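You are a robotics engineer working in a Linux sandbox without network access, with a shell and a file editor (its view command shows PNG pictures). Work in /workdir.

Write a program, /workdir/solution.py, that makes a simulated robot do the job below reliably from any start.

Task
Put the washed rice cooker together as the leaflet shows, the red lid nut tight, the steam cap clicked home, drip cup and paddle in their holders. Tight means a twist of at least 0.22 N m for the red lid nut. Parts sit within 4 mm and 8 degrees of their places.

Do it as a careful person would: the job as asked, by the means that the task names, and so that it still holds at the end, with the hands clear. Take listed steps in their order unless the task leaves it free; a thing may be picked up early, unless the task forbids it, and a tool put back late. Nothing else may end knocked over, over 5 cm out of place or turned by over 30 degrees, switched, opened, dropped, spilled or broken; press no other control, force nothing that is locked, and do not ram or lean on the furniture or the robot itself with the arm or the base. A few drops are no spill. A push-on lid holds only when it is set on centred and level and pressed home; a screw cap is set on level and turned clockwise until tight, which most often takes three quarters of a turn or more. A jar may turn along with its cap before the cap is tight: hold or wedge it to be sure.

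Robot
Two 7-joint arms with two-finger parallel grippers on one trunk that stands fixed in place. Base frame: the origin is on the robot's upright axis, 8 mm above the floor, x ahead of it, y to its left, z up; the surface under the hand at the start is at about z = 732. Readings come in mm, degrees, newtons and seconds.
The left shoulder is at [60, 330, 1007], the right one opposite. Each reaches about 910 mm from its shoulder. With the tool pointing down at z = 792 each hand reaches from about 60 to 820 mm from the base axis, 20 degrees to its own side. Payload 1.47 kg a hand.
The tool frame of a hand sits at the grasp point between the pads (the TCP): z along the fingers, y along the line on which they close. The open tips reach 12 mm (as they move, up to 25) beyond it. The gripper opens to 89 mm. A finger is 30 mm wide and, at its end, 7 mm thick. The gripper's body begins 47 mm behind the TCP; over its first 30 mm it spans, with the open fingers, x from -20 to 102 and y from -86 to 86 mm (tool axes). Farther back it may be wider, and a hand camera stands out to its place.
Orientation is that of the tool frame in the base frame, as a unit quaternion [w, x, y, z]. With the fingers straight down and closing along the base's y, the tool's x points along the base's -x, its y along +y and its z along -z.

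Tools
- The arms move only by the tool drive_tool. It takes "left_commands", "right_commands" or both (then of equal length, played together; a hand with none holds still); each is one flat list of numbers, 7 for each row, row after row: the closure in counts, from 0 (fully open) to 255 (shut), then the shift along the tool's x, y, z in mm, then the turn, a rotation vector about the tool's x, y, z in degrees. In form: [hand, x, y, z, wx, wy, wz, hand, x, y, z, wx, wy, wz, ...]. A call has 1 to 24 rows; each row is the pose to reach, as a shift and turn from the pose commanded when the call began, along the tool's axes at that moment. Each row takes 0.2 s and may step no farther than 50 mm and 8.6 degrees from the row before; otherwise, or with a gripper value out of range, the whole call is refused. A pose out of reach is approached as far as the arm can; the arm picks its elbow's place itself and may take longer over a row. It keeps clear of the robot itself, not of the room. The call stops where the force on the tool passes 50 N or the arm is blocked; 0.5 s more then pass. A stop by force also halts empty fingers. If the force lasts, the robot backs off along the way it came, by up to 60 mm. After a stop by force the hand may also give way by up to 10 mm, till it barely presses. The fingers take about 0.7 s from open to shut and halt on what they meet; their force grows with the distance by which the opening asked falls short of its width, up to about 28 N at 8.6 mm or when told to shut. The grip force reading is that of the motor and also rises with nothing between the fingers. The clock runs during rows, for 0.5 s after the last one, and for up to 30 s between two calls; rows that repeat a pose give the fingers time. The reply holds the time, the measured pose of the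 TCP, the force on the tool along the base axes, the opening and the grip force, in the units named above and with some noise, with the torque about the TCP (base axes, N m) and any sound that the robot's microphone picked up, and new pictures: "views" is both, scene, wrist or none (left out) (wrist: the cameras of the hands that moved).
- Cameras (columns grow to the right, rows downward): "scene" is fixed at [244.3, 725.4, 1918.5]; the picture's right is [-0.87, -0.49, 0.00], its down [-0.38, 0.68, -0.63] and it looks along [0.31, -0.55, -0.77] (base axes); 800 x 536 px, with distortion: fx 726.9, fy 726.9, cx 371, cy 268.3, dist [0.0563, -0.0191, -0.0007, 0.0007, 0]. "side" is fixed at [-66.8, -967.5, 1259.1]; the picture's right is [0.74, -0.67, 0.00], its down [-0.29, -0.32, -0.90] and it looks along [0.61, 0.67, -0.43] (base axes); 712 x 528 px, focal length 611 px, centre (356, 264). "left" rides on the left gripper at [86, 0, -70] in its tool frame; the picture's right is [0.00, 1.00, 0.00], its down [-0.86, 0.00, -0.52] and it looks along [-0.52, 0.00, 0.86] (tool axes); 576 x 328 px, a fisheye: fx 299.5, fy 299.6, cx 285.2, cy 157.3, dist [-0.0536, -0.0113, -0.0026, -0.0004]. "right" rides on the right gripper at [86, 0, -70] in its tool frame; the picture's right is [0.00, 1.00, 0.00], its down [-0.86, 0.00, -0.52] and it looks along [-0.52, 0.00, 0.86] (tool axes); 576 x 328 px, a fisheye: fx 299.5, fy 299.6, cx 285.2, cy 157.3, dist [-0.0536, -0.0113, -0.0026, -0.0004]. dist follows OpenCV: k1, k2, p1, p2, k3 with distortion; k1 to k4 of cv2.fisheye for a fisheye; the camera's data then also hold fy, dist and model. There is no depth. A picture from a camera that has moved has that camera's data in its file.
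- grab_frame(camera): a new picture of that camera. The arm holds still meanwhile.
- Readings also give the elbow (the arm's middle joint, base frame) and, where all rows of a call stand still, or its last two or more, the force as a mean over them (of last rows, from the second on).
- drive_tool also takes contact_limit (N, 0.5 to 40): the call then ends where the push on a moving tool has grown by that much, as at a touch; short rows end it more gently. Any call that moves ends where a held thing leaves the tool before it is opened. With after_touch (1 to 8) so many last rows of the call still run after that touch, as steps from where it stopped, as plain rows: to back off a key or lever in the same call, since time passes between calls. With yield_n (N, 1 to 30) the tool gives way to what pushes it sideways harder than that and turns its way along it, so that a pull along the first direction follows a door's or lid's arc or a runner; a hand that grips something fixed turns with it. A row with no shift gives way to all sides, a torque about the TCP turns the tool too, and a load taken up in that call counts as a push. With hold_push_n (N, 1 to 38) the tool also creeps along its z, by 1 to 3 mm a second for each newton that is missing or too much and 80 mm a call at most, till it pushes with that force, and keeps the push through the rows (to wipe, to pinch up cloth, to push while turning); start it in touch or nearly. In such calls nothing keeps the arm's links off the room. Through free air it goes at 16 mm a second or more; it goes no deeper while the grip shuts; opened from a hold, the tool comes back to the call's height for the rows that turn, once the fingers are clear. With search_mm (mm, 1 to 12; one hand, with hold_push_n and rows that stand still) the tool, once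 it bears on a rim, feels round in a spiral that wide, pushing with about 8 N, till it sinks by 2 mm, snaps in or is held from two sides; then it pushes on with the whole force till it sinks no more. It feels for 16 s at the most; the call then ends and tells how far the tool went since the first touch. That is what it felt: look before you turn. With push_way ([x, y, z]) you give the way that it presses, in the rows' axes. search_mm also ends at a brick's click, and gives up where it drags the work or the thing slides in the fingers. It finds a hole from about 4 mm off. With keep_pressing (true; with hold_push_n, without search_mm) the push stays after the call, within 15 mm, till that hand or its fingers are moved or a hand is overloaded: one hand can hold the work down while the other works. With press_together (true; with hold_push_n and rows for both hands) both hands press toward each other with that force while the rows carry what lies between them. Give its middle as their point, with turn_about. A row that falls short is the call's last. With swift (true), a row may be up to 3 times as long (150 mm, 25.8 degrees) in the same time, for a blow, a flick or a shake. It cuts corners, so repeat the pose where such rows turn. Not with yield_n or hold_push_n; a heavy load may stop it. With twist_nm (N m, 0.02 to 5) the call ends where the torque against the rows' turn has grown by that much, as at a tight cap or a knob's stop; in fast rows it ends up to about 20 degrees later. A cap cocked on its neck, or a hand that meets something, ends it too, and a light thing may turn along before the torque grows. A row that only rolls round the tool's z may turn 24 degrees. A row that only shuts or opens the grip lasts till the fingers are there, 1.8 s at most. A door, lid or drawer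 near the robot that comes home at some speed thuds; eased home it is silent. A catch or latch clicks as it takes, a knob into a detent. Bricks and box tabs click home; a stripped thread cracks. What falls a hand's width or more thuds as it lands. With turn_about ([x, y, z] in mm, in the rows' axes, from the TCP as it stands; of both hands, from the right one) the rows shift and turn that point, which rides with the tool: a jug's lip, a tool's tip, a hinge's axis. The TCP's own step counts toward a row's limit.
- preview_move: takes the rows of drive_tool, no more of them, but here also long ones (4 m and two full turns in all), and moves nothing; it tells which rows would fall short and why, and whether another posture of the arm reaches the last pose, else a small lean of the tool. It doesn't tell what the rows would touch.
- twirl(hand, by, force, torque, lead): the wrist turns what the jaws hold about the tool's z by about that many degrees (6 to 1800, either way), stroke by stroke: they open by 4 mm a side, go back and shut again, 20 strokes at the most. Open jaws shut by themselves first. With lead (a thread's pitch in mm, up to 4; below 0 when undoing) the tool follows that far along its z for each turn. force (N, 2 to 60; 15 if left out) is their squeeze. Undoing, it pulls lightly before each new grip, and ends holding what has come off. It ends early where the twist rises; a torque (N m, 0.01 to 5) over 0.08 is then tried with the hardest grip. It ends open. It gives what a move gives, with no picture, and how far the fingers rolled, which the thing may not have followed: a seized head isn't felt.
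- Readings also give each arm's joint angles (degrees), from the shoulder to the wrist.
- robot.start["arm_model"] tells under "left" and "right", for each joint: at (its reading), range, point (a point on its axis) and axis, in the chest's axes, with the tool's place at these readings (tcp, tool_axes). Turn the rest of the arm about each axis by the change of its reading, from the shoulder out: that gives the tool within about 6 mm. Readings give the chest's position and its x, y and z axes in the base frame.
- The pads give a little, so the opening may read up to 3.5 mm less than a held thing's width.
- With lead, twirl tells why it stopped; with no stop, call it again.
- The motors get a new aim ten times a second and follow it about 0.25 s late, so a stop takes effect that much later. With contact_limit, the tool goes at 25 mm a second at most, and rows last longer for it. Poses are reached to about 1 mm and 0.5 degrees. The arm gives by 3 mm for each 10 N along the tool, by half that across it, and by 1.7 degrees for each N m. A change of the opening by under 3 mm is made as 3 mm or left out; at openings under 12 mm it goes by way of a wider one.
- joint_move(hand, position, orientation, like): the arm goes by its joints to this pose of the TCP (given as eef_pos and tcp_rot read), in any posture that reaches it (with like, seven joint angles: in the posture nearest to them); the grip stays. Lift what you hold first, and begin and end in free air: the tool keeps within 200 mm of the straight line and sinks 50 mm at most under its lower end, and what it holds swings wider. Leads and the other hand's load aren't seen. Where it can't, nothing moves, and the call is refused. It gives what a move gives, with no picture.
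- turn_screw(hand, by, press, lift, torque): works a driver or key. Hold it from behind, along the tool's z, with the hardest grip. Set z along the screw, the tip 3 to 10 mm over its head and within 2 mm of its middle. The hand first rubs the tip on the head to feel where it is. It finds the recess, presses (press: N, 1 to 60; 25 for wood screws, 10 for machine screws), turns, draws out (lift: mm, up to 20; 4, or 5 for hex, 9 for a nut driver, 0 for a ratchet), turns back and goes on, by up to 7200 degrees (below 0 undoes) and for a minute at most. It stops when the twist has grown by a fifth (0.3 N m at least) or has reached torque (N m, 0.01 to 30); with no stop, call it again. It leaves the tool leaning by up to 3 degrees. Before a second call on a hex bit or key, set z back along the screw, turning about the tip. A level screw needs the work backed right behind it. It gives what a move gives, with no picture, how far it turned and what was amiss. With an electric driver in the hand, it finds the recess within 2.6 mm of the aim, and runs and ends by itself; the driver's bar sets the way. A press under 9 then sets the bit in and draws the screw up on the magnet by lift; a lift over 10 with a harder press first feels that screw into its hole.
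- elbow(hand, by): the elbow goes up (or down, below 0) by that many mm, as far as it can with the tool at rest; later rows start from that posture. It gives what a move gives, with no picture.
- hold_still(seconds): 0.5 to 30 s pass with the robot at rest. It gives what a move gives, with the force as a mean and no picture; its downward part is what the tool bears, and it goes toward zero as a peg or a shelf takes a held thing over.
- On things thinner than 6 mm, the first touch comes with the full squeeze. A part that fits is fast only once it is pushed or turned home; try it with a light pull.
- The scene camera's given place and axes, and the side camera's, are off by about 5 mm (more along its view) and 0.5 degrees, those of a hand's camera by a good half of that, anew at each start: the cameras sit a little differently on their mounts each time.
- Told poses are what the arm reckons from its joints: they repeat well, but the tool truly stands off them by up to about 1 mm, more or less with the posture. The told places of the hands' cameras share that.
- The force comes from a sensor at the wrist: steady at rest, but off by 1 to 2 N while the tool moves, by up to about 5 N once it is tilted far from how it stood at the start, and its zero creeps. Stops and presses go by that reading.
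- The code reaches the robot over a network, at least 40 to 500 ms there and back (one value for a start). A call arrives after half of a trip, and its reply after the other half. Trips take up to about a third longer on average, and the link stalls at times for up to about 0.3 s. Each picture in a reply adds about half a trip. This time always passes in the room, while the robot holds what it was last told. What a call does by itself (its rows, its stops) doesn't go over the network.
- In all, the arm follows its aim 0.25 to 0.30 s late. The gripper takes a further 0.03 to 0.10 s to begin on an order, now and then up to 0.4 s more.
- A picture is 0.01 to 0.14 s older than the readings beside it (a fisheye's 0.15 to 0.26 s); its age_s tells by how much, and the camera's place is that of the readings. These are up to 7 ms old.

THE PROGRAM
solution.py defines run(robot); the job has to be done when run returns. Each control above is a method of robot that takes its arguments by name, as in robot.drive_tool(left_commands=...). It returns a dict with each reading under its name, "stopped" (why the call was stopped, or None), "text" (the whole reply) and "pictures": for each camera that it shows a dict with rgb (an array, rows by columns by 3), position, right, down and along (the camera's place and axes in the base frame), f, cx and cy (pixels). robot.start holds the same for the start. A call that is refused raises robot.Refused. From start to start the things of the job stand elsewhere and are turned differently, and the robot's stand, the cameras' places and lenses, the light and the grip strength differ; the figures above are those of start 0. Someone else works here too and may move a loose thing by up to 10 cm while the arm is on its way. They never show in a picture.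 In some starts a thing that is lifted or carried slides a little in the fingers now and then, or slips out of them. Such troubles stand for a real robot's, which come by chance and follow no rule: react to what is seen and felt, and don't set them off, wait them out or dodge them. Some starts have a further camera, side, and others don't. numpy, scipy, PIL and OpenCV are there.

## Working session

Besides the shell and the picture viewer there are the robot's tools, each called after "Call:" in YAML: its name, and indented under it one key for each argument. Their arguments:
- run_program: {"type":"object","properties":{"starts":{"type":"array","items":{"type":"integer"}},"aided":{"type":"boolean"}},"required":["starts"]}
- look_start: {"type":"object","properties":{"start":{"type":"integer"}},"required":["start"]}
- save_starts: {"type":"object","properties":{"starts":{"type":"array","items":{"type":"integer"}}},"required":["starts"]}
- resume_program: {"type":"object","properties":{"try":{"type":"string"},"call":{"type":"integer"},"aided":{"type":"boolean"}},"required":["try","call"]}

Start 0 reads:
time: 0.0
left_eef_pos: [437.1, 151.3, 1039.5]
left_tcp_rot: [0.0, 0.001, 1.0, 0.0]
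left_contact_force: [0.0, 0.0, 0.0]
left_wrist_torque: [0.0, 0.0, 0.0]
left_width: 88.8
left_grasp_force: 0.1
left_joint angles: [94.8, -26.1, -57.6, 116.8, -22.2, 78.7, -135.5]
left_elbow: [113.0, 428.9, 1283.0]
right_eef_pos: [405.0, -223.4, 1068.8]
right_tcp_rot: [-0.001, 0.001, 1.0, 0.0]
right_contact_force: [0.0, 0.0, 0.0]
right_wrist_torque: [0.0, 0.0, 0.0]
right_width: 88.8
right_grasp_force: 0.0
right_joint angles: [64.7, -30.0, -36.4, 121.9, -17.3, 83.4, -145.8]
right_elbow: [41.1, -443.1, 1281.9]
chest position: [0.2, -0.2, 1006.9]
chest axes: [[1.0, -0.0003, 0.0], [0.0003, 1.0, 0.0], [0.0, 0.0, 1.0]]
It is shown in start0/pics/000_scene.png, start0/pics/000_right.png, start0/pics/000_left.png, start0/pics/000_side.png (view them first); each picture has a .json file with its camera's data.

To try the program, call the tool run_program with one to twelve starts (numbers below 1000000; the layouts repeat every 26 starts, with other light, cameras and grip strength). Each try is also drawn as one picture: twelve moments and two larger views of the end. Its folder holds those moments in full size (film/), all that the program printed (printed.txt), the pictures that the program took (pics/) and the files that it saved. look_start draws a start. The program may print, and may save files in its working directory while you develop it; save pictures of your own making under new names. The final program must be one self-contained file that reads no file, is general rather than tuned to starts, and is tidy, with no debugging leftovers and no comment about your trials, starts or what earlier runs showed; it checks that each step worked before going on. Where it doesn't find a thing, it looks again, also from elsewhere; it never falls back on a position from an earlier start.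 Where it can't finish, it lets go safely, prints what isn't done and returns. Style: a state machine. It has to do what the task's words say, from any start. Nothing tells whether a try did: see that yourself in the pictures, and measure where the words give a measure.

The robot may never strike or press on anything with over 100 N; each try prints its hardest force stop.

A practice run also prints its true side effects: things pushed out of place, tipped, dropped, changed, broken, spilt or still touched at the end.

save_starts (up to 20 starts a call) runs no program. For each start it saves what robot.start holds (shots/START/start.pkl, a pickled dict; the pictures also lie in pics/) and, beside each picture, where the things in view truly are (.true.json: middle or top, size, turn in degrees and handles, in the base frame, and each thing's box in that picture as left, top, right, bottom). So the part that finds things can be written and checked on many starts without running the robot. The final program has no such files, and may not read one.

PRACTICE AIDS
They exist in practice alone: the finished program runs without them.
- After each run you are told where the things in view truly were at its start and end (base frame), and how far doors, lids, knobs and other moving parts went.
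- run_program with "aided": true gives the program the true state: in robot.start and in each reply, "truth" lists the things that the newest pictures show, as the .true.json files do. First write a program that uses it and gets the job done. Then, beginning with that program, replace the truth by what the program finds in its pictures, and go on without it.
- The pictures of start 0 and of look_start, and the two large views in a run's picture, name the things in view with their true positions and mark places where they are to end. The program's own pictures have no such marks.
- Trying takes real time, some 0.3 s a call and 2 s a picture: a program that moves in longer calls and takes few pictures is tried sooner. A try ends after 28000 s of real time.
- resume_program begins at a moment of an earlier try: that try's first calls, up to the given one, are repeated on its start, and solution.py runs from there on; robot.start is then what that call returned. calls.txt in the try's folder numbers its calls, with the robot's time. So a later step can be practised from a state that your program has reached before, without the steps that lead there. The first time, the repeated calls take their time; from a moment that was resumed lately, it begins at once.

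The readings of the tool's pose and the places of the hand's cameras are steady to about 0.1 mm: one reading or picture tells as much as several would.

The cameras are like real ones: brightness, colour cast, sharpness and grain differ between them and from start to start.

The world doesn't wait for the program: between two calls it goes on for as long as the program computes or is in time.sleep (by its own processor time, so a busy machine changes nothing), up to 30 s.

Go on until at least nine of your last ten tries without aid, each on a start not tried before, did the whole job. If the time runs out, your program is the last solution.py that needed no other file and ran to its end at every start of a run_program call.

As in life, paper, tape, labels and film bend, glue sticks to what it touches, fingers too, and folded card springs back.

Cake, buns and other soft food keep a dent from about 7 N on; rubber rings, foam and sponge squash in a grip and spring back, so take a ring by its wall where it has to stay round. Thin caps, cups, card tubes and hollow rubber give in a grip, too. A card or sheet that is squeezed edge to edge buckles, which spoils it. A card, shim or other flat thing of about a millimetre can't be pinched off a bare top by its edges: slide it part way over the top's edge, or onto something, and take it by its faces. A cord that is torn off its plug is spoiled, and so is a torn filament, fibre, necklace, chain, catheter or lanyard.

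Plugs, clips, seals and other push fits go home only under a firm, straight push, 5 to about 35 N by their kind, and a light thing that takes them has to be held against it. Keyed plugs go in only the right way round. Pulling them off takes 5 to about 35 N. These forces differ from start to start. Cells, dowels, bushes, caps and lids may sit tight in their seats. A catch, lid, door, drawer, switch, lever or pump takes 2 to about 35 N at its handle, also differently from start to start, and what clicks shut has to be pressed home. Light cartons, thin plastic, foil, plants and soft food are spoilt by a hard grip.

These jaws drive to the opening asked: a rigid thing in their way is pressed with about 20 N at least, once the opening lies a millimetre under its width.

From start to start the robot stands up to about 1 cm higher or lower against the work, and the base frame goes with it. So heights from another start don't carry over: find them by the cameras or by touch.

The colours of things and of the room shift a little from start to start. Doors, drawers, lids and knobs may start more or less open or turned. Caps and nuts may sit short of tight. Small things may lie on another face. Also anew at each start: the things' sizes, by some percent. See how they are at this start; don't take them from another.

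```bash
cd /workdir && ls -laR . | head -50 && cat start0/pics/*.json; nproc; python3 -V
```

```text
.:
total 16
drwxr-xr-x  4 agent agent 4096 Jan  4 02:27 .
drwxr-xr-x 22 root  root  4096 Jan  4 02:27 ..
drwxr-xr-x  2 agent agent 4096 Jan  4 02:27 pics
drwxr-xr-x  3 agent agent 4096 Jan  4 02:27 start0

./pics:
total 8
drwxr-xr-x 2 agent agent 4096 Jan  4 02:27 .
drwxr-xr-x 4 agent agent 4096 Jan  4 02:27 ..

./start0:
total 12
drwxr-xr-x 3 agent agent 4096 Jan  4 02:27 .
drwxr-xr-x 4 agent agent 4096 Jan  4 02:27 ..
drwxr-xr-x 2 agent agent 4096 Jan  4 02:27 pics

./start0/pics:
total 1688
drwxr-xr-x 2 agent agent   4096 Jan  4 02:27 .
drwxr-xr-x 3 agent agent   4096 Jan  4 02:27 ..
-rw-r--r-- 1 agent agent    273 Jan  1  1970 000_left.json
-rw-r--r-- 1 agent agent 253579 Jan  1  1970 000_left.png
-rw-r--r-- 1 agent agent    273 Jan  1  1970 000_right.json
-rw-r--r-- 1 agent agent 269666 Jan  1  1970 000_right.png
-rw-r--r-- 1 agent agent    274 Jan  1  1970 000_scene.json
-rw-r--r-- 1 agent agent 627419 Jan  1  1970 000_scene.png
-rw-r--r-- 1 agent agent    196 Jan  1  1970 000_side.json
-rw-r--r-- 1 agent agent 545027 Jan  1  1970 000_side.png
{"position": [351.3, 151.6, 1109.6], "right": [0.0017, 1.0, 0.0006], "down": [0.8557, -0.0018, 0.5174], "along": [0.5175, -0.0003, -0.8557], "f": 299.5, "cx": 285.2, "cy": 157.3, "fy": 299.6, "dist": [-0.0536, -0.0113, -0.0026, -0.0004], "model": "fisheye", "age_s": 0.216}{"position": [318.9, -224.7, 1140.3], "right": [0.0008, 1.0, 0.0012], "down": [0.8564, -0.0014, 0.5165], "along": [0.5165, 0.0006, -0.8564], "f": 299.5, "cx": 285.2, "cy": 157.3, "fy": 299.6, "dist": [-0.0536, -0.0113, -0.0026, -0.0004], "model": "fisheye", "age_s": 0.182}{"position": [244.3, 725.4, 1918.5], "right": [-0.8737, -0.4865, 0.0], "down": [-0.376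, 0.6754, -0.6344], "along": [0.3086, -0.5543, -0.773], "f": 726.9, "cx": 371.0, "cy": 268.3, "fy": 726.9, "dist": [0.0563, -0.0191, -0.0007, 0.0007, 0], "model": "radial", "age_s": 0.091}{"position": [-66.8, -967.5, 1259.1], "right": [0.739, -0.6737, 0.0], "down": [-0.2925, -0.3209, -0.9008], "along": [0.6068, 0.6657, -0.4343], "f": 610.6, "cx": 356.0, "cy": 264.0, "age_s": 0.067}2
Python 3.13.15
```

View /workdir/start0/pics/000_scene.png

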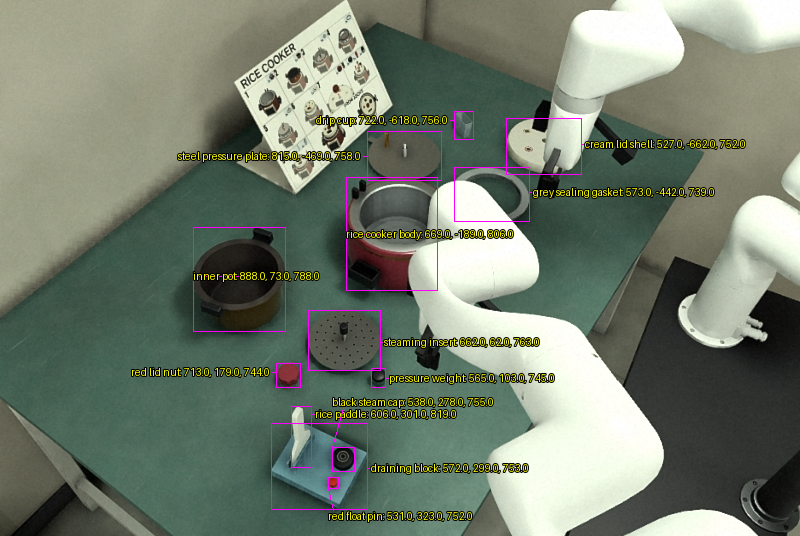

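View /workdir/start0/pics/000_right.png

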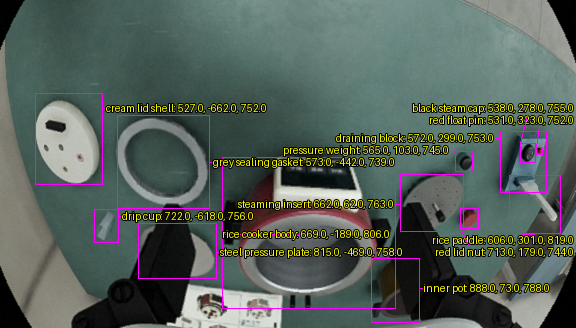

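View /workdir/start0/pics/000_left.png

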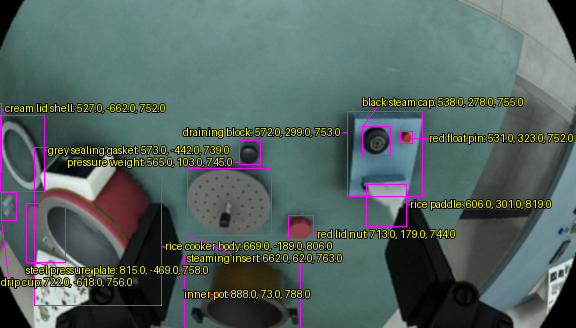

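View /workdir/start0/pics/000_side.png

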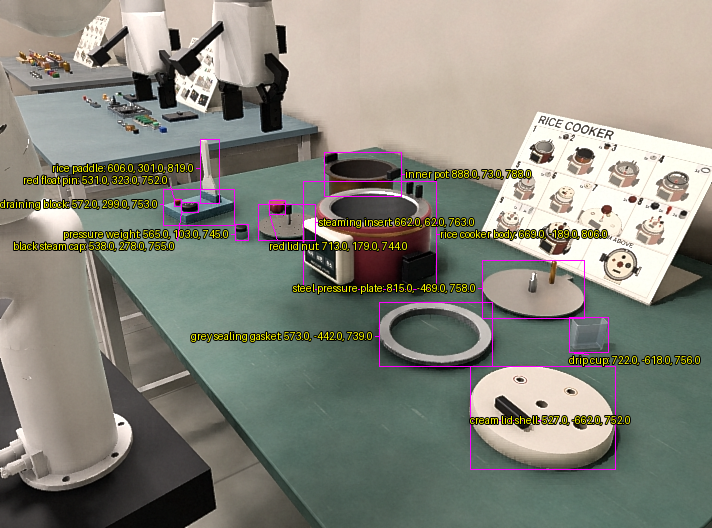

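Call:
save_starts:
  starts: [0,1,2,3,4,5,6,7,8,9,10,11,12]

```text
shots/0: start.pkl, pics/000_scene.true.json, pics/000_right.true.json, pics/000_left.true.json, pics/000_side.true.json
shots/1: start.pkl, pics/000_scene.true.json, pics/000_right.true.json, pics/000_left.true.json, pics/000_side.true.json
shots/2: start.pkl, pics/000_scene.true.json, pics/000_right.true.json, pics/000_left.true.json, pics/000_side.true.json
shots/3: start.pkl, pics/000_scene.true.json, pics/000_right.true.json, pics/000_left.true.json, pics/000_side.true.json
shots/4: start.pkl, pics/000_scene.true.json, pics/000_right.true.json, pics/000_left.true.json, pics/000_side.true.json
shots/5: start.pkl, pics/000_scene.true.json, pics/000_right.true.json, pics/000_left.true.json, pics/000_side.true.json
shots/6: start.pkl, pics/000_scene.true.json, pics/000_right.true.json, pics/000_left.true.json, pics/000_side.true.json
shots/7: start.pkl, pics/000_scene.true.json, pics/000_right.true.json, pics/000_left.true.json, pics/000_side.true.json
shots/8: start.pkl, pics/000_scene.true.json, pics/000_right.true.json, pics/000_left.true.json, pics/000_side.true.json
shots/9: start.pkl, pics/000_scene.true.json, pics/000_right.true.json, pics/000_left.true.json, pics/000_side.true.json
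shots/10: start.pkl, pics/000_scene.true.json, pics/000_right.true.json, pics/000_left.true.json, pics/000_side.true.json
shots/11: start.pkl, pics/000_scene.true.json, pics/000_right.true.json, pics/000_left.true.json, pics/000_side.true.json
shots/12: start.pkl, pics/000_scene.true.json, pics/000_right.true.json, pics/000_left.true.json, pics/000_side.true.json
```

Call:
save_starts:
  starts: [13,14,15,16,17,18,19,20,21,22,23,24,25]

```text
shots/13: start.pkl, pics/000_scene.true.json, pics/000_right.true.json, pics/000_left.true.json, pics/000_side.true.json
shots/14: start.pkl, pics/000_scene.true.json, pics/000_right.true.json, pics/000_left.true.json, pics/000_side.true.json
shots/15: start.pkl, pics/000_scene.true.json, pics/000_right.true.json, pics/000_left.true.json, pics/000_side.true.json
shots/16: start.pkl, pics/000_scene.true.json, pics/000_right.true.json, pics/000_left.true.json, pics/000_side.true.json
shots/17: start.pkl, pics/000_scene.true.json, pics/000_right.true.json, pics/000_left.true.json, pics/000_side.true.json
shots/18: start.pkl, pics/000_scene.true.json, pics/000_right.true.json, pics/000_left.true.json, pics/000_side.true.json
shots/19: start.pkl, pics/000_scene.true.json, pics/000_right.true.json, pics/000_left.true.json, pics/000_side.true.json
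shots/20: start.pkl, pics/000_scene.true.json, pics/000_right.true.json, pics/000_left.true.json, pics/000_side.true.json
shots/21: start.pkl, pics/000_scene.true.json, pics/000_right.true.json, pics/000_left.true.json, pics/000_side.true.json
shots/22: start.pkl, pics/000_scene.true.json, pics/000_right.true.json, pics/000_left.true.json, pics/000_side.true.json
shots/23: start.pkl, pics/000_scene.true.json, pics/000_right.true.json, pics/000_left.true.json, pics/000_side.true.json
shots/24: start.pkl, pics/000_scene.true.json, pics/000_right.true.json, pics/000_left.true.json, pics/000_side.true.json
shots/25: start.pkl, pics/000_scene.true.json, pics/000_right.true.json, pics/000_left.true.json, pics/000_side.true.json
```

```bash
cd /workdir && ls shots/0 shots/0/pics; cat shots/0/pics/000_scene.true.json; python3 -c "
import pickle
s=pickle.load(open('shots/0/start.pkl','rb'))
for k,v in s.items():
    if k=='pictures':
        for c,p in v.items(): print(c,{a:(b if a!='rgb' else b.shape) for a,b in p.items()})
    else: print(k,v)
"; pip list 2>/dev/null
```

```text
shots/0:
pics
start.pkl

shots/0/pics:
000_left.json
000_left.png
000_left.true.json
000_right.json
000_right.png
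000_right.true.json
000_scene.json
000_scene.png
000_scene.true.json
000_side.json
000_side.png
000_side.true.json
{"time_s": 0.0, "things": [{"name": "rice cooker body", "centre": [669.0, -189.0, 806.0], "size": [281.0, 231.0, 149.0], "yaw": -95.0, "tilt": 0, "foot_top_z": [732.0, 881.0], "box": [346, 177, 437, 290]}, {"name": "inner pot", "centre": [888.0, 73.0, 788.0], "size": [212.0, 176.0, 112.0], "yaw": -84.0, "tilt": 0, "foot_top_z": [732.0, 844.0], "box": [193, 227, 285, 331]}, {"name": "steaming insert", "centre": [662.0, 62.0, 763.0], "size": [138.0, 136.0, 62.0], "yaw": -95.0, "tilt": 0, "foot_top_z": [732.0, 794.0], "box": [308, 310, 380, 370]}, {"name": "grey sealing gasket", "centre": [573.0, -442.0, 739.0], "size": [176.0, 176.0, 14.0], "yaw": -100.0, "tilt": 0, "foot_top_z": [732.0, 746.0], "box": [454, 167, 529, 221]}, {"name": "steel pressure plate", "centre": [815.0, -469.0, 758.0], "size": [174.0, 193.0, 53.0], "yaw": -97.0, "tilt": 0, "foot_top_z": [732.0, 785.0], "box": [367, 131, 441, 180]}, {"name": "cream lid shell", "centre": [527.0, -662.0, 752.0], "size": [176.0, 176.0, 40.0], "yaw": -103.0, "tilt": 0, "foot_top_z": [732.0, 772.0], "box": [506, 118, 581, 174]}, {"name": "pressure weight", "centre": [565.0, 103.0, 745.0], "size": [26.0, 26.0, 26.0], "yaw": -94.0, "tilt": 0, "foot_top_z": [732.0, 758.0], "box": [371, 368, 385, 387]}, {"name": "red float pin", "centre": [531.0, 323.0, 752.0], "size": [14.0, 14.0, 30.0], "yaw": -87.0, "tilt": 0, "foot_top_z": [737.0, 767.0], "box": [328, 477, 338, 488]}, {"name": "drip cup", "centre": [722.0, -618.0, 756.0], "size": [22.0, 50.0, 48.0], "yaw": -125.0, "tilt": 0, "foot_top_z": [732.0, 780.0], "box": [454, 111, 473, 139]}, {"name": "rice paddle", "centre": [606.0, 301.0, 819.0], "size": [56.0, 10.0,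 165.0], "yaw": -87.0, "tilt": 1, "foot_top_z": [737.0, 902.0], "box": [291, 406, 311, 467]}, {"name": "red lid nut", "centre": [713.0, 179.0, 744.0], "size": [41.0, 41.0, 24.0], "yaw": -81.0, "tilt": 0, "foot_top_z": [732.0, 756.0], "box": [276, 363, 300, 387]}, {"name": "black steam cap", "centre": [538.0, 278.0, 755.0], "size": [38.0, 37.0, 26.0], "yaw": -87.0, "tilt": 0, "foot_top_z": [742.0, 767.0], "box": [332, 447, 354, 471]}, {"name": "draining block", "centre": [572.0, 299.0, 753.0], "size": [100.0, 130.0, 42.0], "yaw": -87.0, "tilt": 0, "foot_top_z": [732.0, 774.0], "box": [271, 423, 367, 509]}]}stopped None
text time: 0.0
left_eef_pos: [437.1, 151.3, 1039.5]
left_tcp_rot: [0.0, 0.001, 1.0, 0.0]
left_contact_force: [0.0, 0.0, 0.0]
left_wrist_torque: [0.0, 0.0, 0.0]
left_width: 88.8
left_grasp_force: 0.1
left_joint angles: [94.8, -26.1, -57.6, 116.8, -22.2, 78.7, -135.5]
left_elbow: [113.0, 428.9, 1283.0]
right_eef_pos: [405.0, -223.4, 1068.8]
right_tcp_rot: [-0.001, 0.001, 1.0, 0.0]
right_contact_force: [0.0, 0.0, 0.0]
right_wrist_torque: [0.0, 0.0, 0.0]
right_width: 88.8
right_grasp_force: 0.0
right_joint angles: [64.7, -30.0, -36.4, 121.9, -17.3, 83.4, -145.8]
right_elbow: [41.1, -443.1, 1281.9]
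chest position: [0.2, -0.2, 1006.9]
chest axes: [[1.0, -0.0003, 0.0], [0.0003, 1.0, 0.0], [0.0, 0.0, 1.0]]
time 0.0
left_eef_pos [437.1, 151.3, 1039.5]
left_tcp_rot [0.0, 0.001, 1.0, 0.0]
left_contact_force [0.0, 0.0, 0.0]
left_wrist_torque [0.0, 0.0, 0.0]
left_width 88.8
left_grasp_force 0.1
left_joint angles [94.8, -26.1, -57.6, 116.8, -22.2, 78.7, -135.5]
left_elbow [113.0, 428.9, 1283.0]
right_eef_pos [405.0, -223.4, 1068.8]
right_tcp_rot [-0.001, 0.001, 1.0, 0.0]
right_contact_force [0.0, 0.0, 0.0]
right_wrist_torque [0.0, 0.0, 0.0]
right_width 88.8
right_grasp_force 0.0
right_joint angles [64.7, -30.0, -36.4, 121.9, -17.3, 83.4, -145.8]
right_elbow [41.1, -443.1, 1281.9]
chest position [0.2, -0.2, 1006.9]
chest axes [[1.0, -0.0003, 0.0], [0.0003, 1.0, 0.0], [0.0, 0.0, 1.0]]
scene {'position': array([ 244.3,  725.4, 1918.5]), 'right': array([-0.8737, -0.4865,  0.    ]), 'down': array([-0.376 ,  0.6754, -0.6344]), 'along': array([ 0.3086, -0.5543, -0.773 ]), 'f': 726.9, 'cx': 371.0, 'cy': 268.3, 'fy': 726.9, 'dist': array([ 0.0563, -0.0191, -0.0007,  0.0007,  0.    ]), 'model': 'radial', 'age_s': 0.091, 'rgb': (536, 800, 3)}
right {'position': array([ 318.9, -224.7, 1140.3]), 'right': array([8.0e-04, 1.0e+00, 1.2e-03]), 'down': array([ 0.8564, -0.0014,  0.5165]), 'along': array([ 5.165e-01,  6.000e-04, -8.564e-01]), 'f': 299.5, 'cx': 285.2, 'cy': 157.3, 'fy': 299.6, 'dist': array([-0.0536, -0.0113, -0.0026, -0.0004]), 'model': 'fisheye', 'age_s': 0.182, 'rgb': (328, 576, 3)}
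left {'position': array([ 351.3,  151.6, 1109.6]), 'right': array([1.7e-03, 1.0e+00, 6.0e-04]), 'down': array([ 0.8557, -0.0018,  0.5174]), 'along': array([ 5.175e-01, -3.000e-04, -8.557e-01]), 'f': 299.5, 'cx': 285.2, 'cy': 157.3, 'fy': 299.6, 'dist': array([-0.0536, -0.0113, -0.0026, -0.0004]), 'model': 'fisheye', 'age_s': 0.216, 'rgb': (328, 576, 3)}
side {'position': array([ -66.8, -967.5, 1259.1]), 'right': array([ 0.739 , -0.6737,  0.    ]), 'down': array([-0.2925, -0.3209, -0.9008]), 'along': array([ 0.6068,  0.6657, -0.4343]), 'f': 610.6, 'cx': 356.0, 'cy': 264.0, 'age_s': 0.067, 'rgb': (528, 712, 3)}
arm_model {'left': {'at': [94.77, -26.08, -57.63, 116.81, -22.23, 78.74, -135.54], 'range': [[-175.0, 175.0], [-116.0, 118.0], [-175.0, 175.0], [-3.0, 181.0], [-175.0, 175.0], [-95.0, 178.0], [-175.0, 175.0]], 'point': [[60.0, 330.0, 0.0], [60.0, 330.0, 0.0], [70.7, 458.4, 263.2], [112.8, 429.5, 275.5], [382.8, 205.0, 279.1], [382.8, 205.0, 279.1], [436.9, 151.6, 182.1]], 'axis': [[0.0, 0.0, -1.0], [0.9965, -0.0832, 0.0], [-0.0366, -0.4381, -0.8982], [0.5966, 0.7115, -0.3713], [-0.6991, 0.688, 0.195], [0.7014, 0.7128, -0.0003], [0.0, 0.0005, 1.0]], 'slides': [False, False, False, False, False, False, False], 'tcp': [437.0, 151.6, 32.3], 'tool_axes': [[-1.0, 0.0013, 0.0], [0.0013, 1.0, -0.0005], [0.0, -0.0005, -1.0]]}, 'right': {'at': [64.68, -30.04, -36.41, 121.88, -17.34, 83.45, -145.77], 'range': [[-175.0, 175.0], [-116.0, 118.0], [-175.0, 175.0], [-3.0, 181.0], [-175.0, 175.0], [-95.0, 178.0], [-175.0, 175.0]], 'point': [[60.0, -330.0, 0.0], [60.0, -330.0, 0.0], [-2.7, -462.6, 253.6], [41.1, -442.9, 274.8], [342.6, -266.1, 308.8], [342.6, -266.1, 308.8], [405.3, -223.3, 211.7]], 'axis': [[0.0, 0.0, 1.0], [-0.9039, 0.4277, 0.0], [-0.2141, -0.4525, 0.8657], [-0.5077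, 0.8087, 0.2971], [0.8217, 0.5582, -0.1151], [-0.5619, 0.8272, 0.0011], [-0.0015, 0.0003, -1.0]], 'slides': [False, False, False, False, False, False, False], 'tcp': [405.1, -223.3, 61.9], 'tool_axes': [[-1.0, 0.0008, 0.0015], [0.0008, 1.0, 0.0003], [-0.0015, 0.0003, -1.0]]}}
```

```bash
cd /workdir && mkdir -p dev && cat > dev/tab.py <<'E'
import json,glob,pickle,numpy as np
T={}
for s in range(26):
    d={}
    for f in glob.glob(f'shots/{s}/pics/*.true.json'):
        for t in json.load(open(f))['things']: d[t['name']]=t
    T[s]=d
names=sorted({n for d in T.values() for n in d})
for n in names:
    print(n)
    for s in T:
        t=T[s].get(n)
        print('  ',s,*( (t['centre'],t['size'],t['yaw'],t['tilt'],t['foot_top_z'],{k:v for k,v in t.items() if k not in('name','centre','size','yaw','tilt','foot_top_z','box')} or '') if t else ['--']))
E
python3 dev/tab.py | sed 's/\.0//g'
python3 -c "
from PIL import Image
for k in range(3):
    W=Image.new('RGB',(1800,1206))
    for i in range(9):
        s=k*9+i
        if s<26: W.paste(Image.open(f'shots/{s}/pics/000_scene.png').resize((600,402),Image.LANCZOS),((i%3)*600,(i//3)*402))
    W.save(f'dev/scene{k}.png')
"
```

```text
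black steam cap
   0 [538, 278, 755] [38, 37, 26] -87 0 [742, 767] 
   1 [620, 391, 767] [38, 37, 26] -108 0 [754, 780] 
   2 [636, 281, 758] [38, 37, 26] -78 0 [745, 771] 
   3 [604, 243, 766] [38, 37, 26] -95 0 [753, 778] 
   4 [614, 235, 770] [38, 37, 26] -108 0 [757, 783] 
   5 [550, 301, 773] [38, 37, 26] -101 0 [760, 785] 
   6 [621, 384, 764] [38, 37, 26] -67 0 [751, 777] 
   7 [617, 279, 765] [38, 37, 26] -79 0 [752, 778] 
   8 [565, 294, 762] [38, 37, 26] -99 0 [749, 774] 
   9 [557, 484, 770] [38, 37, 26] -87 0 [758, 783] 
   10 [571, 318, 771] [38, 37, 26] -85 0 [758, 784] 
   11 [591, 245, 765] [38, 37, 26] -75 0 [752, 777] 
   12 [501, 295, 767] [38, 37, 26] -80 0 [755, 780] 
   13 [540, 321, 762] [38, 37, 26] -116 0 [750, 775] 
   14 [585, 423, 768] [38, 37, 26] -102 0 [756, 781] 
   15 [580, 457, 756] [38, 37, 26] -61 0 [743, 769] 
   16 [544, 365, 755] [38, 37, 26] -95 0 [742, 768] 
   17 [522, 399, 761] [38, 37, 26] -50 0 [748, 774] 
   18 [581, 312, 770] [38, 37, 26] -110 0 [757, 783] 
   19 [672, 284, 773] [38, 37, 26] -101 0 [760, 785] 
   20 [580, 357, 763] [38, 37, 26] -104 0 [750, 776] 
   21 [626, 367, 755] [38, 37, 26] -90 0 [742, 768] 
   22 [615, 340, 771] [38, 37, 26] -111 0 [758, 784] 
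   23 [486, 411, 766] [38, 37, 26] -87 0 [754, 779] 
   24 [510, 342, 767] [38, 37, 26] -95 0 [754, 780] 
   25 [589, 368, 763] [38, 37, 26] -107 0 [750, 775] 
cream lid shell
   0 [527, -662, 752] [176, 176, 40] -103 0 [732, 772] 
   1 [637, -572, 764] [176, 176, 40] -102 0 [744, 784] 
   2 [584, -659, 755] [176, 176, 40] -93 0 [735, 775] 
   3 [514, -705, 763] [176, 176, 40] -100 0 [743, 783] 
   4 [558, -703, 767] [176, 176, 40] -104 0 [747, 787] 
   5 [617, -639, 770] [176, 176, 40] -85 0 [750, 790] 
   6 [595, -563, 761] [176, 176, 40] -73 0 [741, 781] 
   7 [540, -635, 762] [176, 176, 40] -97 0 [742, 782] 
   8 [601, -660, 759] [176, 176, 40] -81 0 [739, 779] 
   9 [652, -493, 768] [176, 176, 40] -56 0 [748, 788] 
   10 [629, -623, 768] [176, 176, 40] -119 0 [748, 788] 
   11 [549, -689, 762] [176, 176, 40] -107 0 [742, 782] 
   12 [660, -626, 765] [176, 176, 40] -89 0 [745, 785] 
   13 [594, -683, 760] [176, 176, 40] -93 0 [740, 780] 
   14 [677, -503, 766] [176, 176, 40] -79 0 [746, 786] 
   15 [707, -472, 753] [176, 176, 40] -84 0 [733, 773] 
   16 [657, -618, 752] [176, 176, 40] -94 0 [732, 772] 
   17 [676, -526, 758] [176, 176, 40] -61 0 [738, 778] 
   18 [560, -658, 767] [176, 176, 40] -100 0 [747, 787] 
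   19 [599, -671, 770] [176, 176, 40] -106 0 [750, 790] 
   20 [581, -589, 760] [176, 176, 40] -92 0 [740, 780] 
   21 [598, -623, 752] [176, 176, 40] -83 0 [732, 772] 
   22 [571, -631, 768] [176, 176, 40] -118 0 [748, 788] 
   23 [706, -535, 764] [176, 176, 40] -95 0 [744, 784] 
   24 [683, -609, 764] [176, 176, 40] -88 0 [744, 784] 
   25 [659, -624, 760] [176, 176, 40] -73 0 [740, 780] 
draining block
   0 [572, 299, 753] [100, 130, 42] -87 0 [732, 774] 
   1 [660, 399, 765] [100, 130, 42] -108 0 [744, 786] 
   2 --
   3 [640, 260, 764] [100, 130, 42] -95 0 [743, 785] 
   4 --
   5 --
   6 [645, 416, 762] [100, 130, 42] -67 0 [741, 783] 
   7 --
   8 [603, 309, 760] [100, 130, 42] -99 0 [739, 781] 
   9 --
   10 --
   11 [620, 273, 763] [100, 130, 42] -75 0 [742, 784] 
   12 --
   13 [580, 324, 761] [100, 130, 42] -116 0 [740, 782] 
   14 [624, 435, 767] [100, 130, 42] -102 0 [746, 788] 
   15 [601, 491, 754] [100, 130, 42] -61 0 [733, 775] 
   16 [581, 382, 753] [100, 130, 42] -95 0 [732, 774] 
   17 [535, 437, 759] [100, 130, 42] -50 0 [738, 780] 
   18 [620, 319, 768] [100, 130, 42] -110 0 [747, 789] 
   19 --
   20 --
   21 --
   22 [655, 346, 769] [100, 130, 42] -111 0 [748, 790] 
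   23 --
   24 [547, 358, 765] [100, 130, 42] -95 0 [744, 786] 
   25 --
drip cup
   0 [722, -618, 756] [22, 50, 48] -125 0 [732, 780] 
   1 [826, -521, 768] [22, 50, 48] -91 0 [744, 792] 
   2 [768, -633, 759] [22, 50, 48] -79 0 [735, 783] 
   3 [690, -666, 767] [22, 50, 48] -73 0 [743, 791] 
   4 [700, -688, 771] [22, 50, 48] -78 0 [747, 795] 
   5 [820, -550, 774] [22, 50, 48] -76 0 [750, 798] 
   6 [825, -501, 765] [22, 50, 48] -74 0 [741, 789] 
   7 [678, -625, 766] [22, 50, 48] -74 0 [742, 790] 
   8 [772, -629, 763] [22, 50, 48] -70 0 [739, 787] 
   9 [870, -419, 772] [22, 50, 48] -99 0 [748, 796] 
   10 [870, -505, 772] [22, 50, 48] -96 0 [748, 796] 
   11 [775, -652, 766] [22, 50, 48] -71 0 [742, 790] 
   12 [795, -605, 769] [22, 50, 48] -115 0 [745, 793] 
   13 [797, -623, 764] [22, 50, 48] -110 0 [740, 788] 
   14 [924, -428, 770] [22, 50, 48] -45 0 [746, 794] 
   15 [934, -373, 757] [22, 50, 48] -59 0 [733, 781] 
   16 [887, -493, 756] [22, 50, 48] -109 0 [732, 780] 
   17 [878, -400, 762] [22, 50, 48] -89 0 [738, 786] 
   18 [820, -603, 771] [22, 50, 48] -90 0 [747, 795] 
   19 [859, -625, 774] [22, 50, 48] -94 0 [750, 798] 
   20 [759, -550, 764] [22, 50, 48] -127 0 [740, 788] 
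   21 [779, -560, 756] [22, 50, 48] -73 0 [732, 780] 
   22 [795, -585, 772] [22, 50, 48] -99 0 [748, 796] 
   23 [845, -442, 768] [22, 50, 48] -63 0 [744, 792] 
   24 [891, -491, 768] [22, 50, 48] -98 0 [744, 792] 
   25 [864, -547, 764] [22, 50, 48] -100 0 [740, 788] 
grey sealing gasket
   0 [573, -442, 739] [176, 176, 14] -100 0 [732, 746] 
   1 [632, -349, 751] [176, 176, 14] -92 0 [744, 758] 
   2 [506, -419, 742] [176, 176, 14] -106 0 [735, 749] 
   3 [469, -468, 750] [176, 176, 14] -101 0 [743, 757] 
   4 [515, -482, 754] [176, 176, 14] -94 0 [747, 761] 
   5 [554, -416, 757] [176, 176, 14] -98 0 [750, 764] 
   6 [601, -341, 748] [176, 176, 14] -94 0 [741, 755] 
   7 [569, -431, 749] [176, 176, 14] -99 0 [742, 756] 
   8 [579, -421, 746] [176, 176, 14] -104 0 [739, 753] 
   9 [618, -267, 755] [176, 176, 14] -88 0 [748, 762] 
   10 [643, -378, 755] [176, 176, 14] -89 0 [748, 762] 
   11 [589, -477, 749] [176, 176, 14] -106 0 [742, 756] 
   12 [589, -412, 752] [176, 176, 14] -90 0 [745, 759] 
   13 [514, -461, 747] [176, 176, 14] -76 0 [740, 754] 
   14 [674, -295, 753] [176, 176, 14] -84 0 [746, 760] 
   15 [651, -249, 740] [176, 176, 14] -68 0 [733, 747] 
   16 [583, -404, 739] [176, 176, 14] -87 0 [732, 746] 
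   17 [554, -314, 745] [176, 176, 14] -86 0 [738, 752] 
   18 [553, -438, 754] [176, 176, 14] -92 0 [747, 761] 
   19 [578, -445, 757] [176, 176, 14] -102 0 [750, 764] 
   20 [603, -386, 747] [176, 176, 14] -98 0 [740, 754] 
   21 [606, -386, 739] [176, 176, 14] -92 0 [732, 746] 
   22 [573, -397, 755] [176, 176, 14] -95 0 [748, 762] 
   23 [581, -308, 751] [176, 176, 14] -91 0 [744, 758] 
   24 [581, -387, 751] [176, 176, 14] -75 0 [744, 758] 
   25 [583, -389, 747] [176, 176, 14] -93 0 [740, 754] 
inner pot
   0 [888, 73, 788] [212, 176, 112] -84 0 [732, 844] 
   1 [872, 208, 800] [212, 176, 112] -98 0 [744, 856] 
   2 [917, 109, 791] [212, 176, 112] -78 0 [735, 847] 
   3 [835, 19, 799] [212, 176, 112] -99 0 [743, 855] 
   4 [872, 48, 803] [212, 176, 112] -102 0 [747, 859] 
   5 [814, 119, 806] [212, 176, 112] -81 0 [750, 862] 
   6 [896, 100, 797] [212, 176, 112] -71 0 [741, 853] 
   7 [867, 114, 798] [212, 176, 112] -84 0 [742, 854] 
   8 [882, 106, 795] [212, 176, 112] -86 0 [739, 851] 
   9 [830, 288, 804] [212, 176, 112] -85 0 [748, 860] 
   10 [866, 193, 804] [212, 176, 112] -104 0 [748, 860] 
   11 [840, 33, 798] [212, 176, 112] -100 0 [742, 854] 
   12 [856, 116, 801] [212, 176, 112] -95 0 [745, 857] 
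   13 [823, 131, 796] [212, 176, 112] -87 0 [740, 852] 
   14 [907, 183, 802] [212, 176, 112] -58 0 [746, 858] 
   15 [924, 248, 789] [212, 176, 112] -76 0 [733, 845] 
   16 [806, 179, 788] [212, 176, 112] -78 0 [732, 844] 
   17 [924, 218, 794] [212, 176, 112] -63 0 [738, 850] 
   18 [850, 88, 803] [212, 176, 112] -95 0 [747, 859] 
   19 [887, 74, 806] [212, 176, 112] -84 0 [750, 862] 
   20 [869, 183, 796] [212, 176, 112] -69 0 [740, 852] 
   21 [888, 137, 788] [212, 176, 112] -95 0 [732, 844] 
   22 [865, 158, 804] [212, 176, 112] -104 0 [748, 860] 
   23 [917, 228, 800] [212, 176, 112] -57 0 [744, 856] 
   24 [824, 177, 800] [212, 176, 112] -107 0 [744, 856] 
   25 [842, 174, 796] [212, 176, 112] -103 0 [740, 852] 
pressure weight
   0 [565, 103, 745] [26, 26, 26] -94 0 [732, 758] 
   1 [565, 157, 758] [26, 26, 26] -84 0 [744, 771] 
   2 [755, 161, 748] [26, 26, 26] -107 0 [735, 762] 
   3 [693, 123, 756] [26, 26, 26] -71 0 [743, 769] 
   4 [691, 68, 760] [26, 26, 26] -85 0 [747, 774] 
   5 [634, 212, 763] [26, 26, 26] -79 0 [750, 776] 
   6 [655, 305, 754] [26, 26, 26] -81 0 [741, 768] 
   7 [687, 187, 755] [26, 26, 26] -84 0 [742, 769] 
   8 [749, 206, 752] [26, 26, 26] -98 0 [739, 765] 
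   9 [467, 221, 761] [26, 26, 26] -104 0 [748, 774] 
   10 [648, 250, 762] [26, 26, 26] -63 0 [748, 775] 
   11 [679, 127, 755] [26, 26, 26] -97 0 [742, 768] 
   12 [489, 117, 758] [26, 26, 26] -98 0 [745, 771] 
   13 [607, 198, 753] [26, 26, 26] -71 0 [740, 766] 
   14 [690, 324, 759] [26, 26, 26] -98 0 [746, 772] 
   15 [593, 389, 746] [26, 26, 26] -93 0 [733, 760] 
   16 [660, 234, 745] [26, 26, 26] -118 0 [732, 759] 
   17 [509, 226, 752] [26, 26, 26] -103 0 [738, 765] 
   18 [677, 95, 761] [26, 26, 26] -101 0 [747, 774] 
   19 [703, 209, 763] [26, 26, 26] -125 0 [750, 776] 
   20 [717, 257, 754] [26, 26, 26] -75 0 [740, 767] 
   21 [708, 241, 746] [26, 26, 26] -111 0 [732, 759] 
   22 [667, 220, 761] [26, 26, 26] -69 0 [748, 775] 
   23 [665, 384, 757] [26, 26, 26] -76 0 [744, 770] 
   24 [641, 269, 758] [26, 26, 26] -76 0 [744, 771] 
   25 [655, 230, 753] [26, 26, 26] -91 0 [740, 766] 
red float pin
   0 [531, 323, 752] [14, 14, 30] -87 0 [737, 767] 
   1 [629, 435, 764] [14, 14, 30] -108 0 [749, 779] 
   2 [622, 324, 755] [14, 14, 30] -78 0 [740, 770] 
   3 [602, 288, 763] [14, 14, 30] -95 0 [748, 778] 
   4 [623, 279, 767] [14, 14, 30] -108 0 [752, 782] 
   5 [554, 346, 770] [14, 14, 30] -101 0 [755, 785] 
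   6 [599, 424, 761] [14, 14, 30] -67 0 [746, 776] 
   7 [603, 322, 762] [14, 14, 30] -79 0 [747, 777] 
   8 [567, 340, 759] [14, 14, 30] -99 0 [744, 774] 
   9 [549, 529, 768] [14, 14, 30] -87 0 [753, 783] 
   10 [562, 362, 768] [14, 14, 30] -85 0 [753, 783] 
   11 [575, 287, 762] [14, 14, 30] -75 0 [747, 777] 
   12 [487, 338, 765] [14, 14, 30] -80 0 [750, 780] 
   13 [555, 364, 760] [14, 14, 30] -116 0 [745, 775] 
   14 [589, 468, 766] [14, 14, 30] -102 0 [751, 781] 
   15 [554, 494, 753] [14, 14, 30] -61 0 [738, 768] 
   16 [543, 411, 752] [14, 14, 30] -95 0 [737, 767] 
   17 [489, 430, 758] [14, 14, 30] -50 0 [743, 773] 
   18 [592, 356, 767] [14, 14, 30] -110 0 [752, 782] 
   19 [675, 329, 770] [14, 14, 30] -101 0 [755, 785] 
   20 [586, 401, 760] [14, 14, 30] -104 0 [745, 775] 
   21 [621, 412, 752] [14, 14, 30] -90 0 [737, 767] 
   22 [626, 384, 768] [14, 14, 30] -111 0 [753, 783] 
   23 [479, 455, 764] [14, 14, 30] -87 0 [749, 779] 
   24 [509, 387, 764] [14, 14, 30] -95 0 [749, 779] 
   25 [597, 413, 760] [14, 14, 30] -107 0 [745, 775] 
red lid nut
   0 [713, 179, 744] [41, 41, 24] -81 0 [732, 756] 
   1 [483, 207, 756] [41, 41, 24] -52 0 [744, 768] 
   2 [555, 138, 747] [41, 41, 24] -66 0 [735, 759] 
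   3 [539, 179, 755] [41, 41, 24] -109 0 [743, 767] 
   4 [529, 174, 759] [41, 41, 24] -109 0 [747, 771] 
   5 [504, 208, 762] [41, 41, 24] -81 0 [750, 774] 
   6 [457, 278, 753] [41, 41, 24] -93 0 [741, 765] 
   7 [521, 90, 754] [41, 41, 24] -131 0 [742, 766] 
   8 [628, 194, 751] [41, 41, 24] -70 0 [739, 763] 
   9 [450, 307, 759] [41, 41, 24] -95 0 [748, 771] 
   10 [584, 245, 760] [41, 41, 24] -90 0 [748, 772] 
   11 [513, 125, 754] [41, 41, 24] -64 0 [742, 766] 
   12 [630, 211, 756] [41, 41, 24] -76 0 [745, 768] 
   13 [403, 35, 751] [41, 41, 24] -68 0 [740, 763] 
   14 [443, 175, 757] [41, 41, 24] -49 0 [746, 769] 
   15 [535, 310, 745] [41, 41, 24] -98 0 [733, 757] 
   16 [439, 246, 744] [41, 41, 24] -65 0 [732, 756] 
   17 [500, 295, 750] [41, 41, 24] -88 0 [738, 762] 
   18 [724, 148, 759] [41, 41, 24] -97 0 [747, 771] 
   19 [551, 178, 762] [41, 41, 24] -75 0 [750, 774] 
   20 [448, 126, 752] [41, 41, 24] -65 0 [740, 764] 
   21 [581, 242, 744] [41, 41, 24] -108 0 [732, 756] 
   22 [533, 208, 760] [41, 41, 24] -87 0 [748, 772] 
   23 [657, 278, 756] [41, 41, 24] -69 0 [744, 767] 
   24 [461, 217, 756] [41, 41, 24] -93 0 [744, 768] 
   25 [509, 271, 752] [41, 41, 24] -77 0 [740, 764] 
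rice cooker body
   0 [669, -189, 806] [281, 231, 149] -95 0 [732, 881] 
   1 [704, -98, 819] [281, 231, 149] -90 0 [744, 893] 
   2 [662, -161, 810] [281, 231, 149] -97 0 [735, 884] 
   3 [674, -238, 817] [281, 231, 149] -98 0 [743, 892] 
   4 [669, -234, 822] [281, 231, 149] -102 0 [747, 896] 
   5 [675, -161, 824] [281, 231, 149] -90 0 [750, 899] 
   6 [644, -76, 816] [281, 231, 149] -88 0 [741, 890] 
   7 [645, -172, 817] [281, 231, 149] -94 0 [742, 891] 
   8 [674, -181, 813] [281, 231, 149] -99 0 [739, 888] 
   9 [655, 2, 822] [281, 231, 149] -81 0 [748, 897] 
   10 [685, -122, 823] [281, 231, 149] -92 0 [748, 897] 
   11 [675, -224, 816] [281, 231, 149] -98 0 [742, 891] 
   12 [669, -167, 819] [281, 231, 149] -90 0 [745, 894] 
   13 [654, -176, 814] [281, 231, 149] -86 0 [740, 889] 
   14 [662, -36, 820] [281, 231, 149] -81 0 [746, 895] 
   15 [641, 22, 808] [281, 231, 149] -82 0 [733, 882] 
   16 [681, -118, 807] [281, 231, 149] -87 0 [732, 881] 
   17 [646, -34, 813] [281, 231, 149] -88 0 [738, 887] 
   18 [651, -186, 822] [281, 231, 149] -98 0 [747, 896] 
   19 [726, -207, 824] [281, 231, 149] -101 0 [750, 899] 
   20 [680, -120, 815] [281, 231, 149] -91 0 [740, 889] 
   21 [704, -122, 807] [281, 231, 149] -92 0 [732, 881] 
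   22 [664, -145, 823] [281, 231, 149] -94 0 [748, 897] 
   23 [679, -32, 818] [281, 231, 149] -85 0 [744, 893] 
   24 [709, -108, 819] [281, 231, 149] -89 0 [744, 893] 
   25 [674, -115, 814] [281, 231, 149] -92 0 [740, 889] 
rice paddle
   0 [606, 301, 819] [56, 10, 165] -87 1 [737, 902] 
   1 [691, 388, 832] [56, 10, 165] -108 1 [749, 915] 
   2 [699, 315, 823] [56, 10, 165] -78 1 [740, 905] 
   3 [674, 257, 830] [56, 10, 165] -95 1 [748, 913] 
   4 [686, 233, 835] [56, 10, 165] -108 1 [752, 917] 
   5 [621, 307, 837] [56, 10, 165] -101 1 [755, 920] 
   6 [676, 429, 829] [56, 10, 165] -67 1 [746, 911] 
   7 [680, 312, 830] [56, 10, 165] -79 1 [747, 912] 
   8 [636, 303, 826] [56, 10, 165] -99 1 [744, 909] 
   9 [624, 508, 835] [56, 10, 165] -87 1 [752, 918] 
   10 [637, 344, 836] [56, 10, 165] -85 1 [753, 919] 
   11 [652, 281, 829] [56, 10, 165] -75 1 [747, 912] 
   12 [564, 326, 832] [56, 10, 165] -80 1 [749, 915] 
   13 [610, 309, 827] [56, 10, 165] -116 1 [744, 910] 
   14 [656, 428, 833] [56, 10, 165] -102 1 [750, 916] 
   15 [631, 507, 821] [56, 10, 165] -61 1 [738, 903] 
   16 [614, 380, 820] [56, 10, 165] -95 1 [737, 902] 
   17 [561, 458, 826] [56, 10, 165] -50 1 [743, 909] 
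   18 [652, 307, 835] [56, 10, 165] -110 1 [752, 917] 
   19 [743, 290, 837] [56, 10, 165] -101 1 [755, 920] 
   20 [651, 359, 828] [56, 10, 165] -104 1 [745, 910] 
   21 [694, 387, 820] [56, 10, 165] -90 1 [737, 902] 
   22 [686, 334, 836] [56, 10, 165] -111 1 [753, 918] 
   23 [554, 434, 831] [56, 10, 165] -87 1 [749, 914] 
   24 [580, 355, 832] [56, 10, 165] -95 1 [749, 915] 
   25 [660, 367, 827] [56, 10, 165] -107 1 [745, 910] 
steaming insert
   0 [662, 62, 763] [138, 136, 62] -95 0 [732, 794] 
   1 [675, 148, 775] [138, 136, 62] -88 0 [744, 806] 
   2 [692, 68, 766] [138, 136, 62] -97 0 [735, 797] 
   3 [614, 25, 774] [138, 136, 62] -106 0 [743, 805] 
   4 [557, 38, 778] [138, 136, 62] -105 0 [747, 809] 
   5 [544, 81, 781] [138, 136, 62] -86 0 [750, 812] 
   6 [556, 166, 772] [138, 136, 62] -90 0 [741, 803] 
   7 [650, 65, 773] [138, 136, 62] -97 0 [742, 804] 
   8 [633, 65, 770] [138, 136, 62] -108 0 [739, 801] 
   9 [613, 243, 779] [138, 136, 62] -93 0 [748, 810] 
   10 [559, 131, 779] [138, 136, 62] -98 0 [748, 810] 
   11 [632, 19, 773] [138, 136, 62] -101 0 [742, 804] 
   12 [630, 66, 776] [138, 136, 62] -85 0 [745, 807] 
   13 [530, 61, 771] [138, 136, 62] -84 0 [740, 802] 
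   14 [606, 210, 777] [138, 136, 62] -82 0 [746, 808] 
   15 [661, 261, 764] [138, 136, 62] -83 0 [733, 795] 
   16 [518, 111, 763] [138, 136, 62] -87 0 [732, 794] 
   17 [648, 226, 769] [138, 136, 62] -83 0 [738, 800] 
   18 [560, 68, 778] [138, 136, 62] -93 0 [747, 809] 
   19 [658, 47, 781] [138, 136, 62] -87 0 [750, 812] 
   20 [642, 117, 771] [138, 136, 62] -95 0 [740, 802] 
   21 [586, 123, 763] [138, 136, 62] -99 0 [732, 794] 
   22 [657, 91, 779] [138, 136, 62] -98 0 [748, 810] 
   23 [524, 192, 775] [138, 136, 62] -96 0 [744, 806] 
   24 [604, 144, 775] [138, 136, 62] -86 0 [744, 806] 
   25 [600, 123, 771] [138, 136, 62] -98 0 [740, 802] 
steel pressure plate
   0 [815, -469, 758] [174, 193, 53] -97 0 [732, 785] 
   1 [870, -357, 771] [174, 193, 53] -90 0 [744, 798] 
   2 [810, -452, 762] [174, 193, 53] -97 0 [735, 788] 
   3 [776, -526, 769] [174, 193, 53] -99 0 [743, 796] 
   4 [766, -507, 774] [174, 193, 53] -100 0 [747, 800] 
   5 [798, -425, 776] [174, 193, 53] -92 0 [750, 803] 
   6 [833, -326, 768] [174, 193, 53] -88 0 [741, 794] 
   7 [794, -452, 769] [174, 193, 53] -100 0 [742, 795] 
   8 [787, -467, 765] [174, 193, 53] -95 0 [739, 792] 
   9 [822, -257, 774] [174, 193, 53] -85 0 [748, 801] 
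   10 [864, -371, 775] [174, 193, 53] -90 0 [748, 801] 
   11 [798, -519, 768] [174, 193, 53] -102 0 [742, 795] 
   12 [798, -426, 771] [174, 193, 53] -89 0 [745, 798] 
   13 [850, -426, 766] [174, 193, 53] -82 0 [740, 793] 
   14 [898, -284, 772] [174, 193, 53] -86 0 [746, 799] 
   15 [887, -204, 760] [174, 193, 53] -77 0 [733, 786] 
   16 [839, -360, 759] [174, 193, 53] -87 0 [732, 785] 
   17 [864, -274, 765] [174, 193, 53] -86 0 [738, 791] 
   18 [798, -460, 774] [174, 193, 53] -96 0 [747, 800] 
   19 [811, -477, 776] [174, 193, 53] -100 0 [750, 803] 
   20 [821, -375, 767] [174, 193, 53] -86 0 [740, 793] 
   21 [843, -382, 759] [174, 193, 53] -96 0 [732, 785] 
   22 [842, -428, 775] [174, 193, 53] -94 0 [748, 801] 
   23 [887, -272, 770] [174, 193, 53] -85 0 [744, 797] 
   24 [825, -363, 771] [174, 193, 53] -90 0 [744, 797] 
   25 [829, -369, 766] [174, 193, 53] -94 0 [740, 793] 
```

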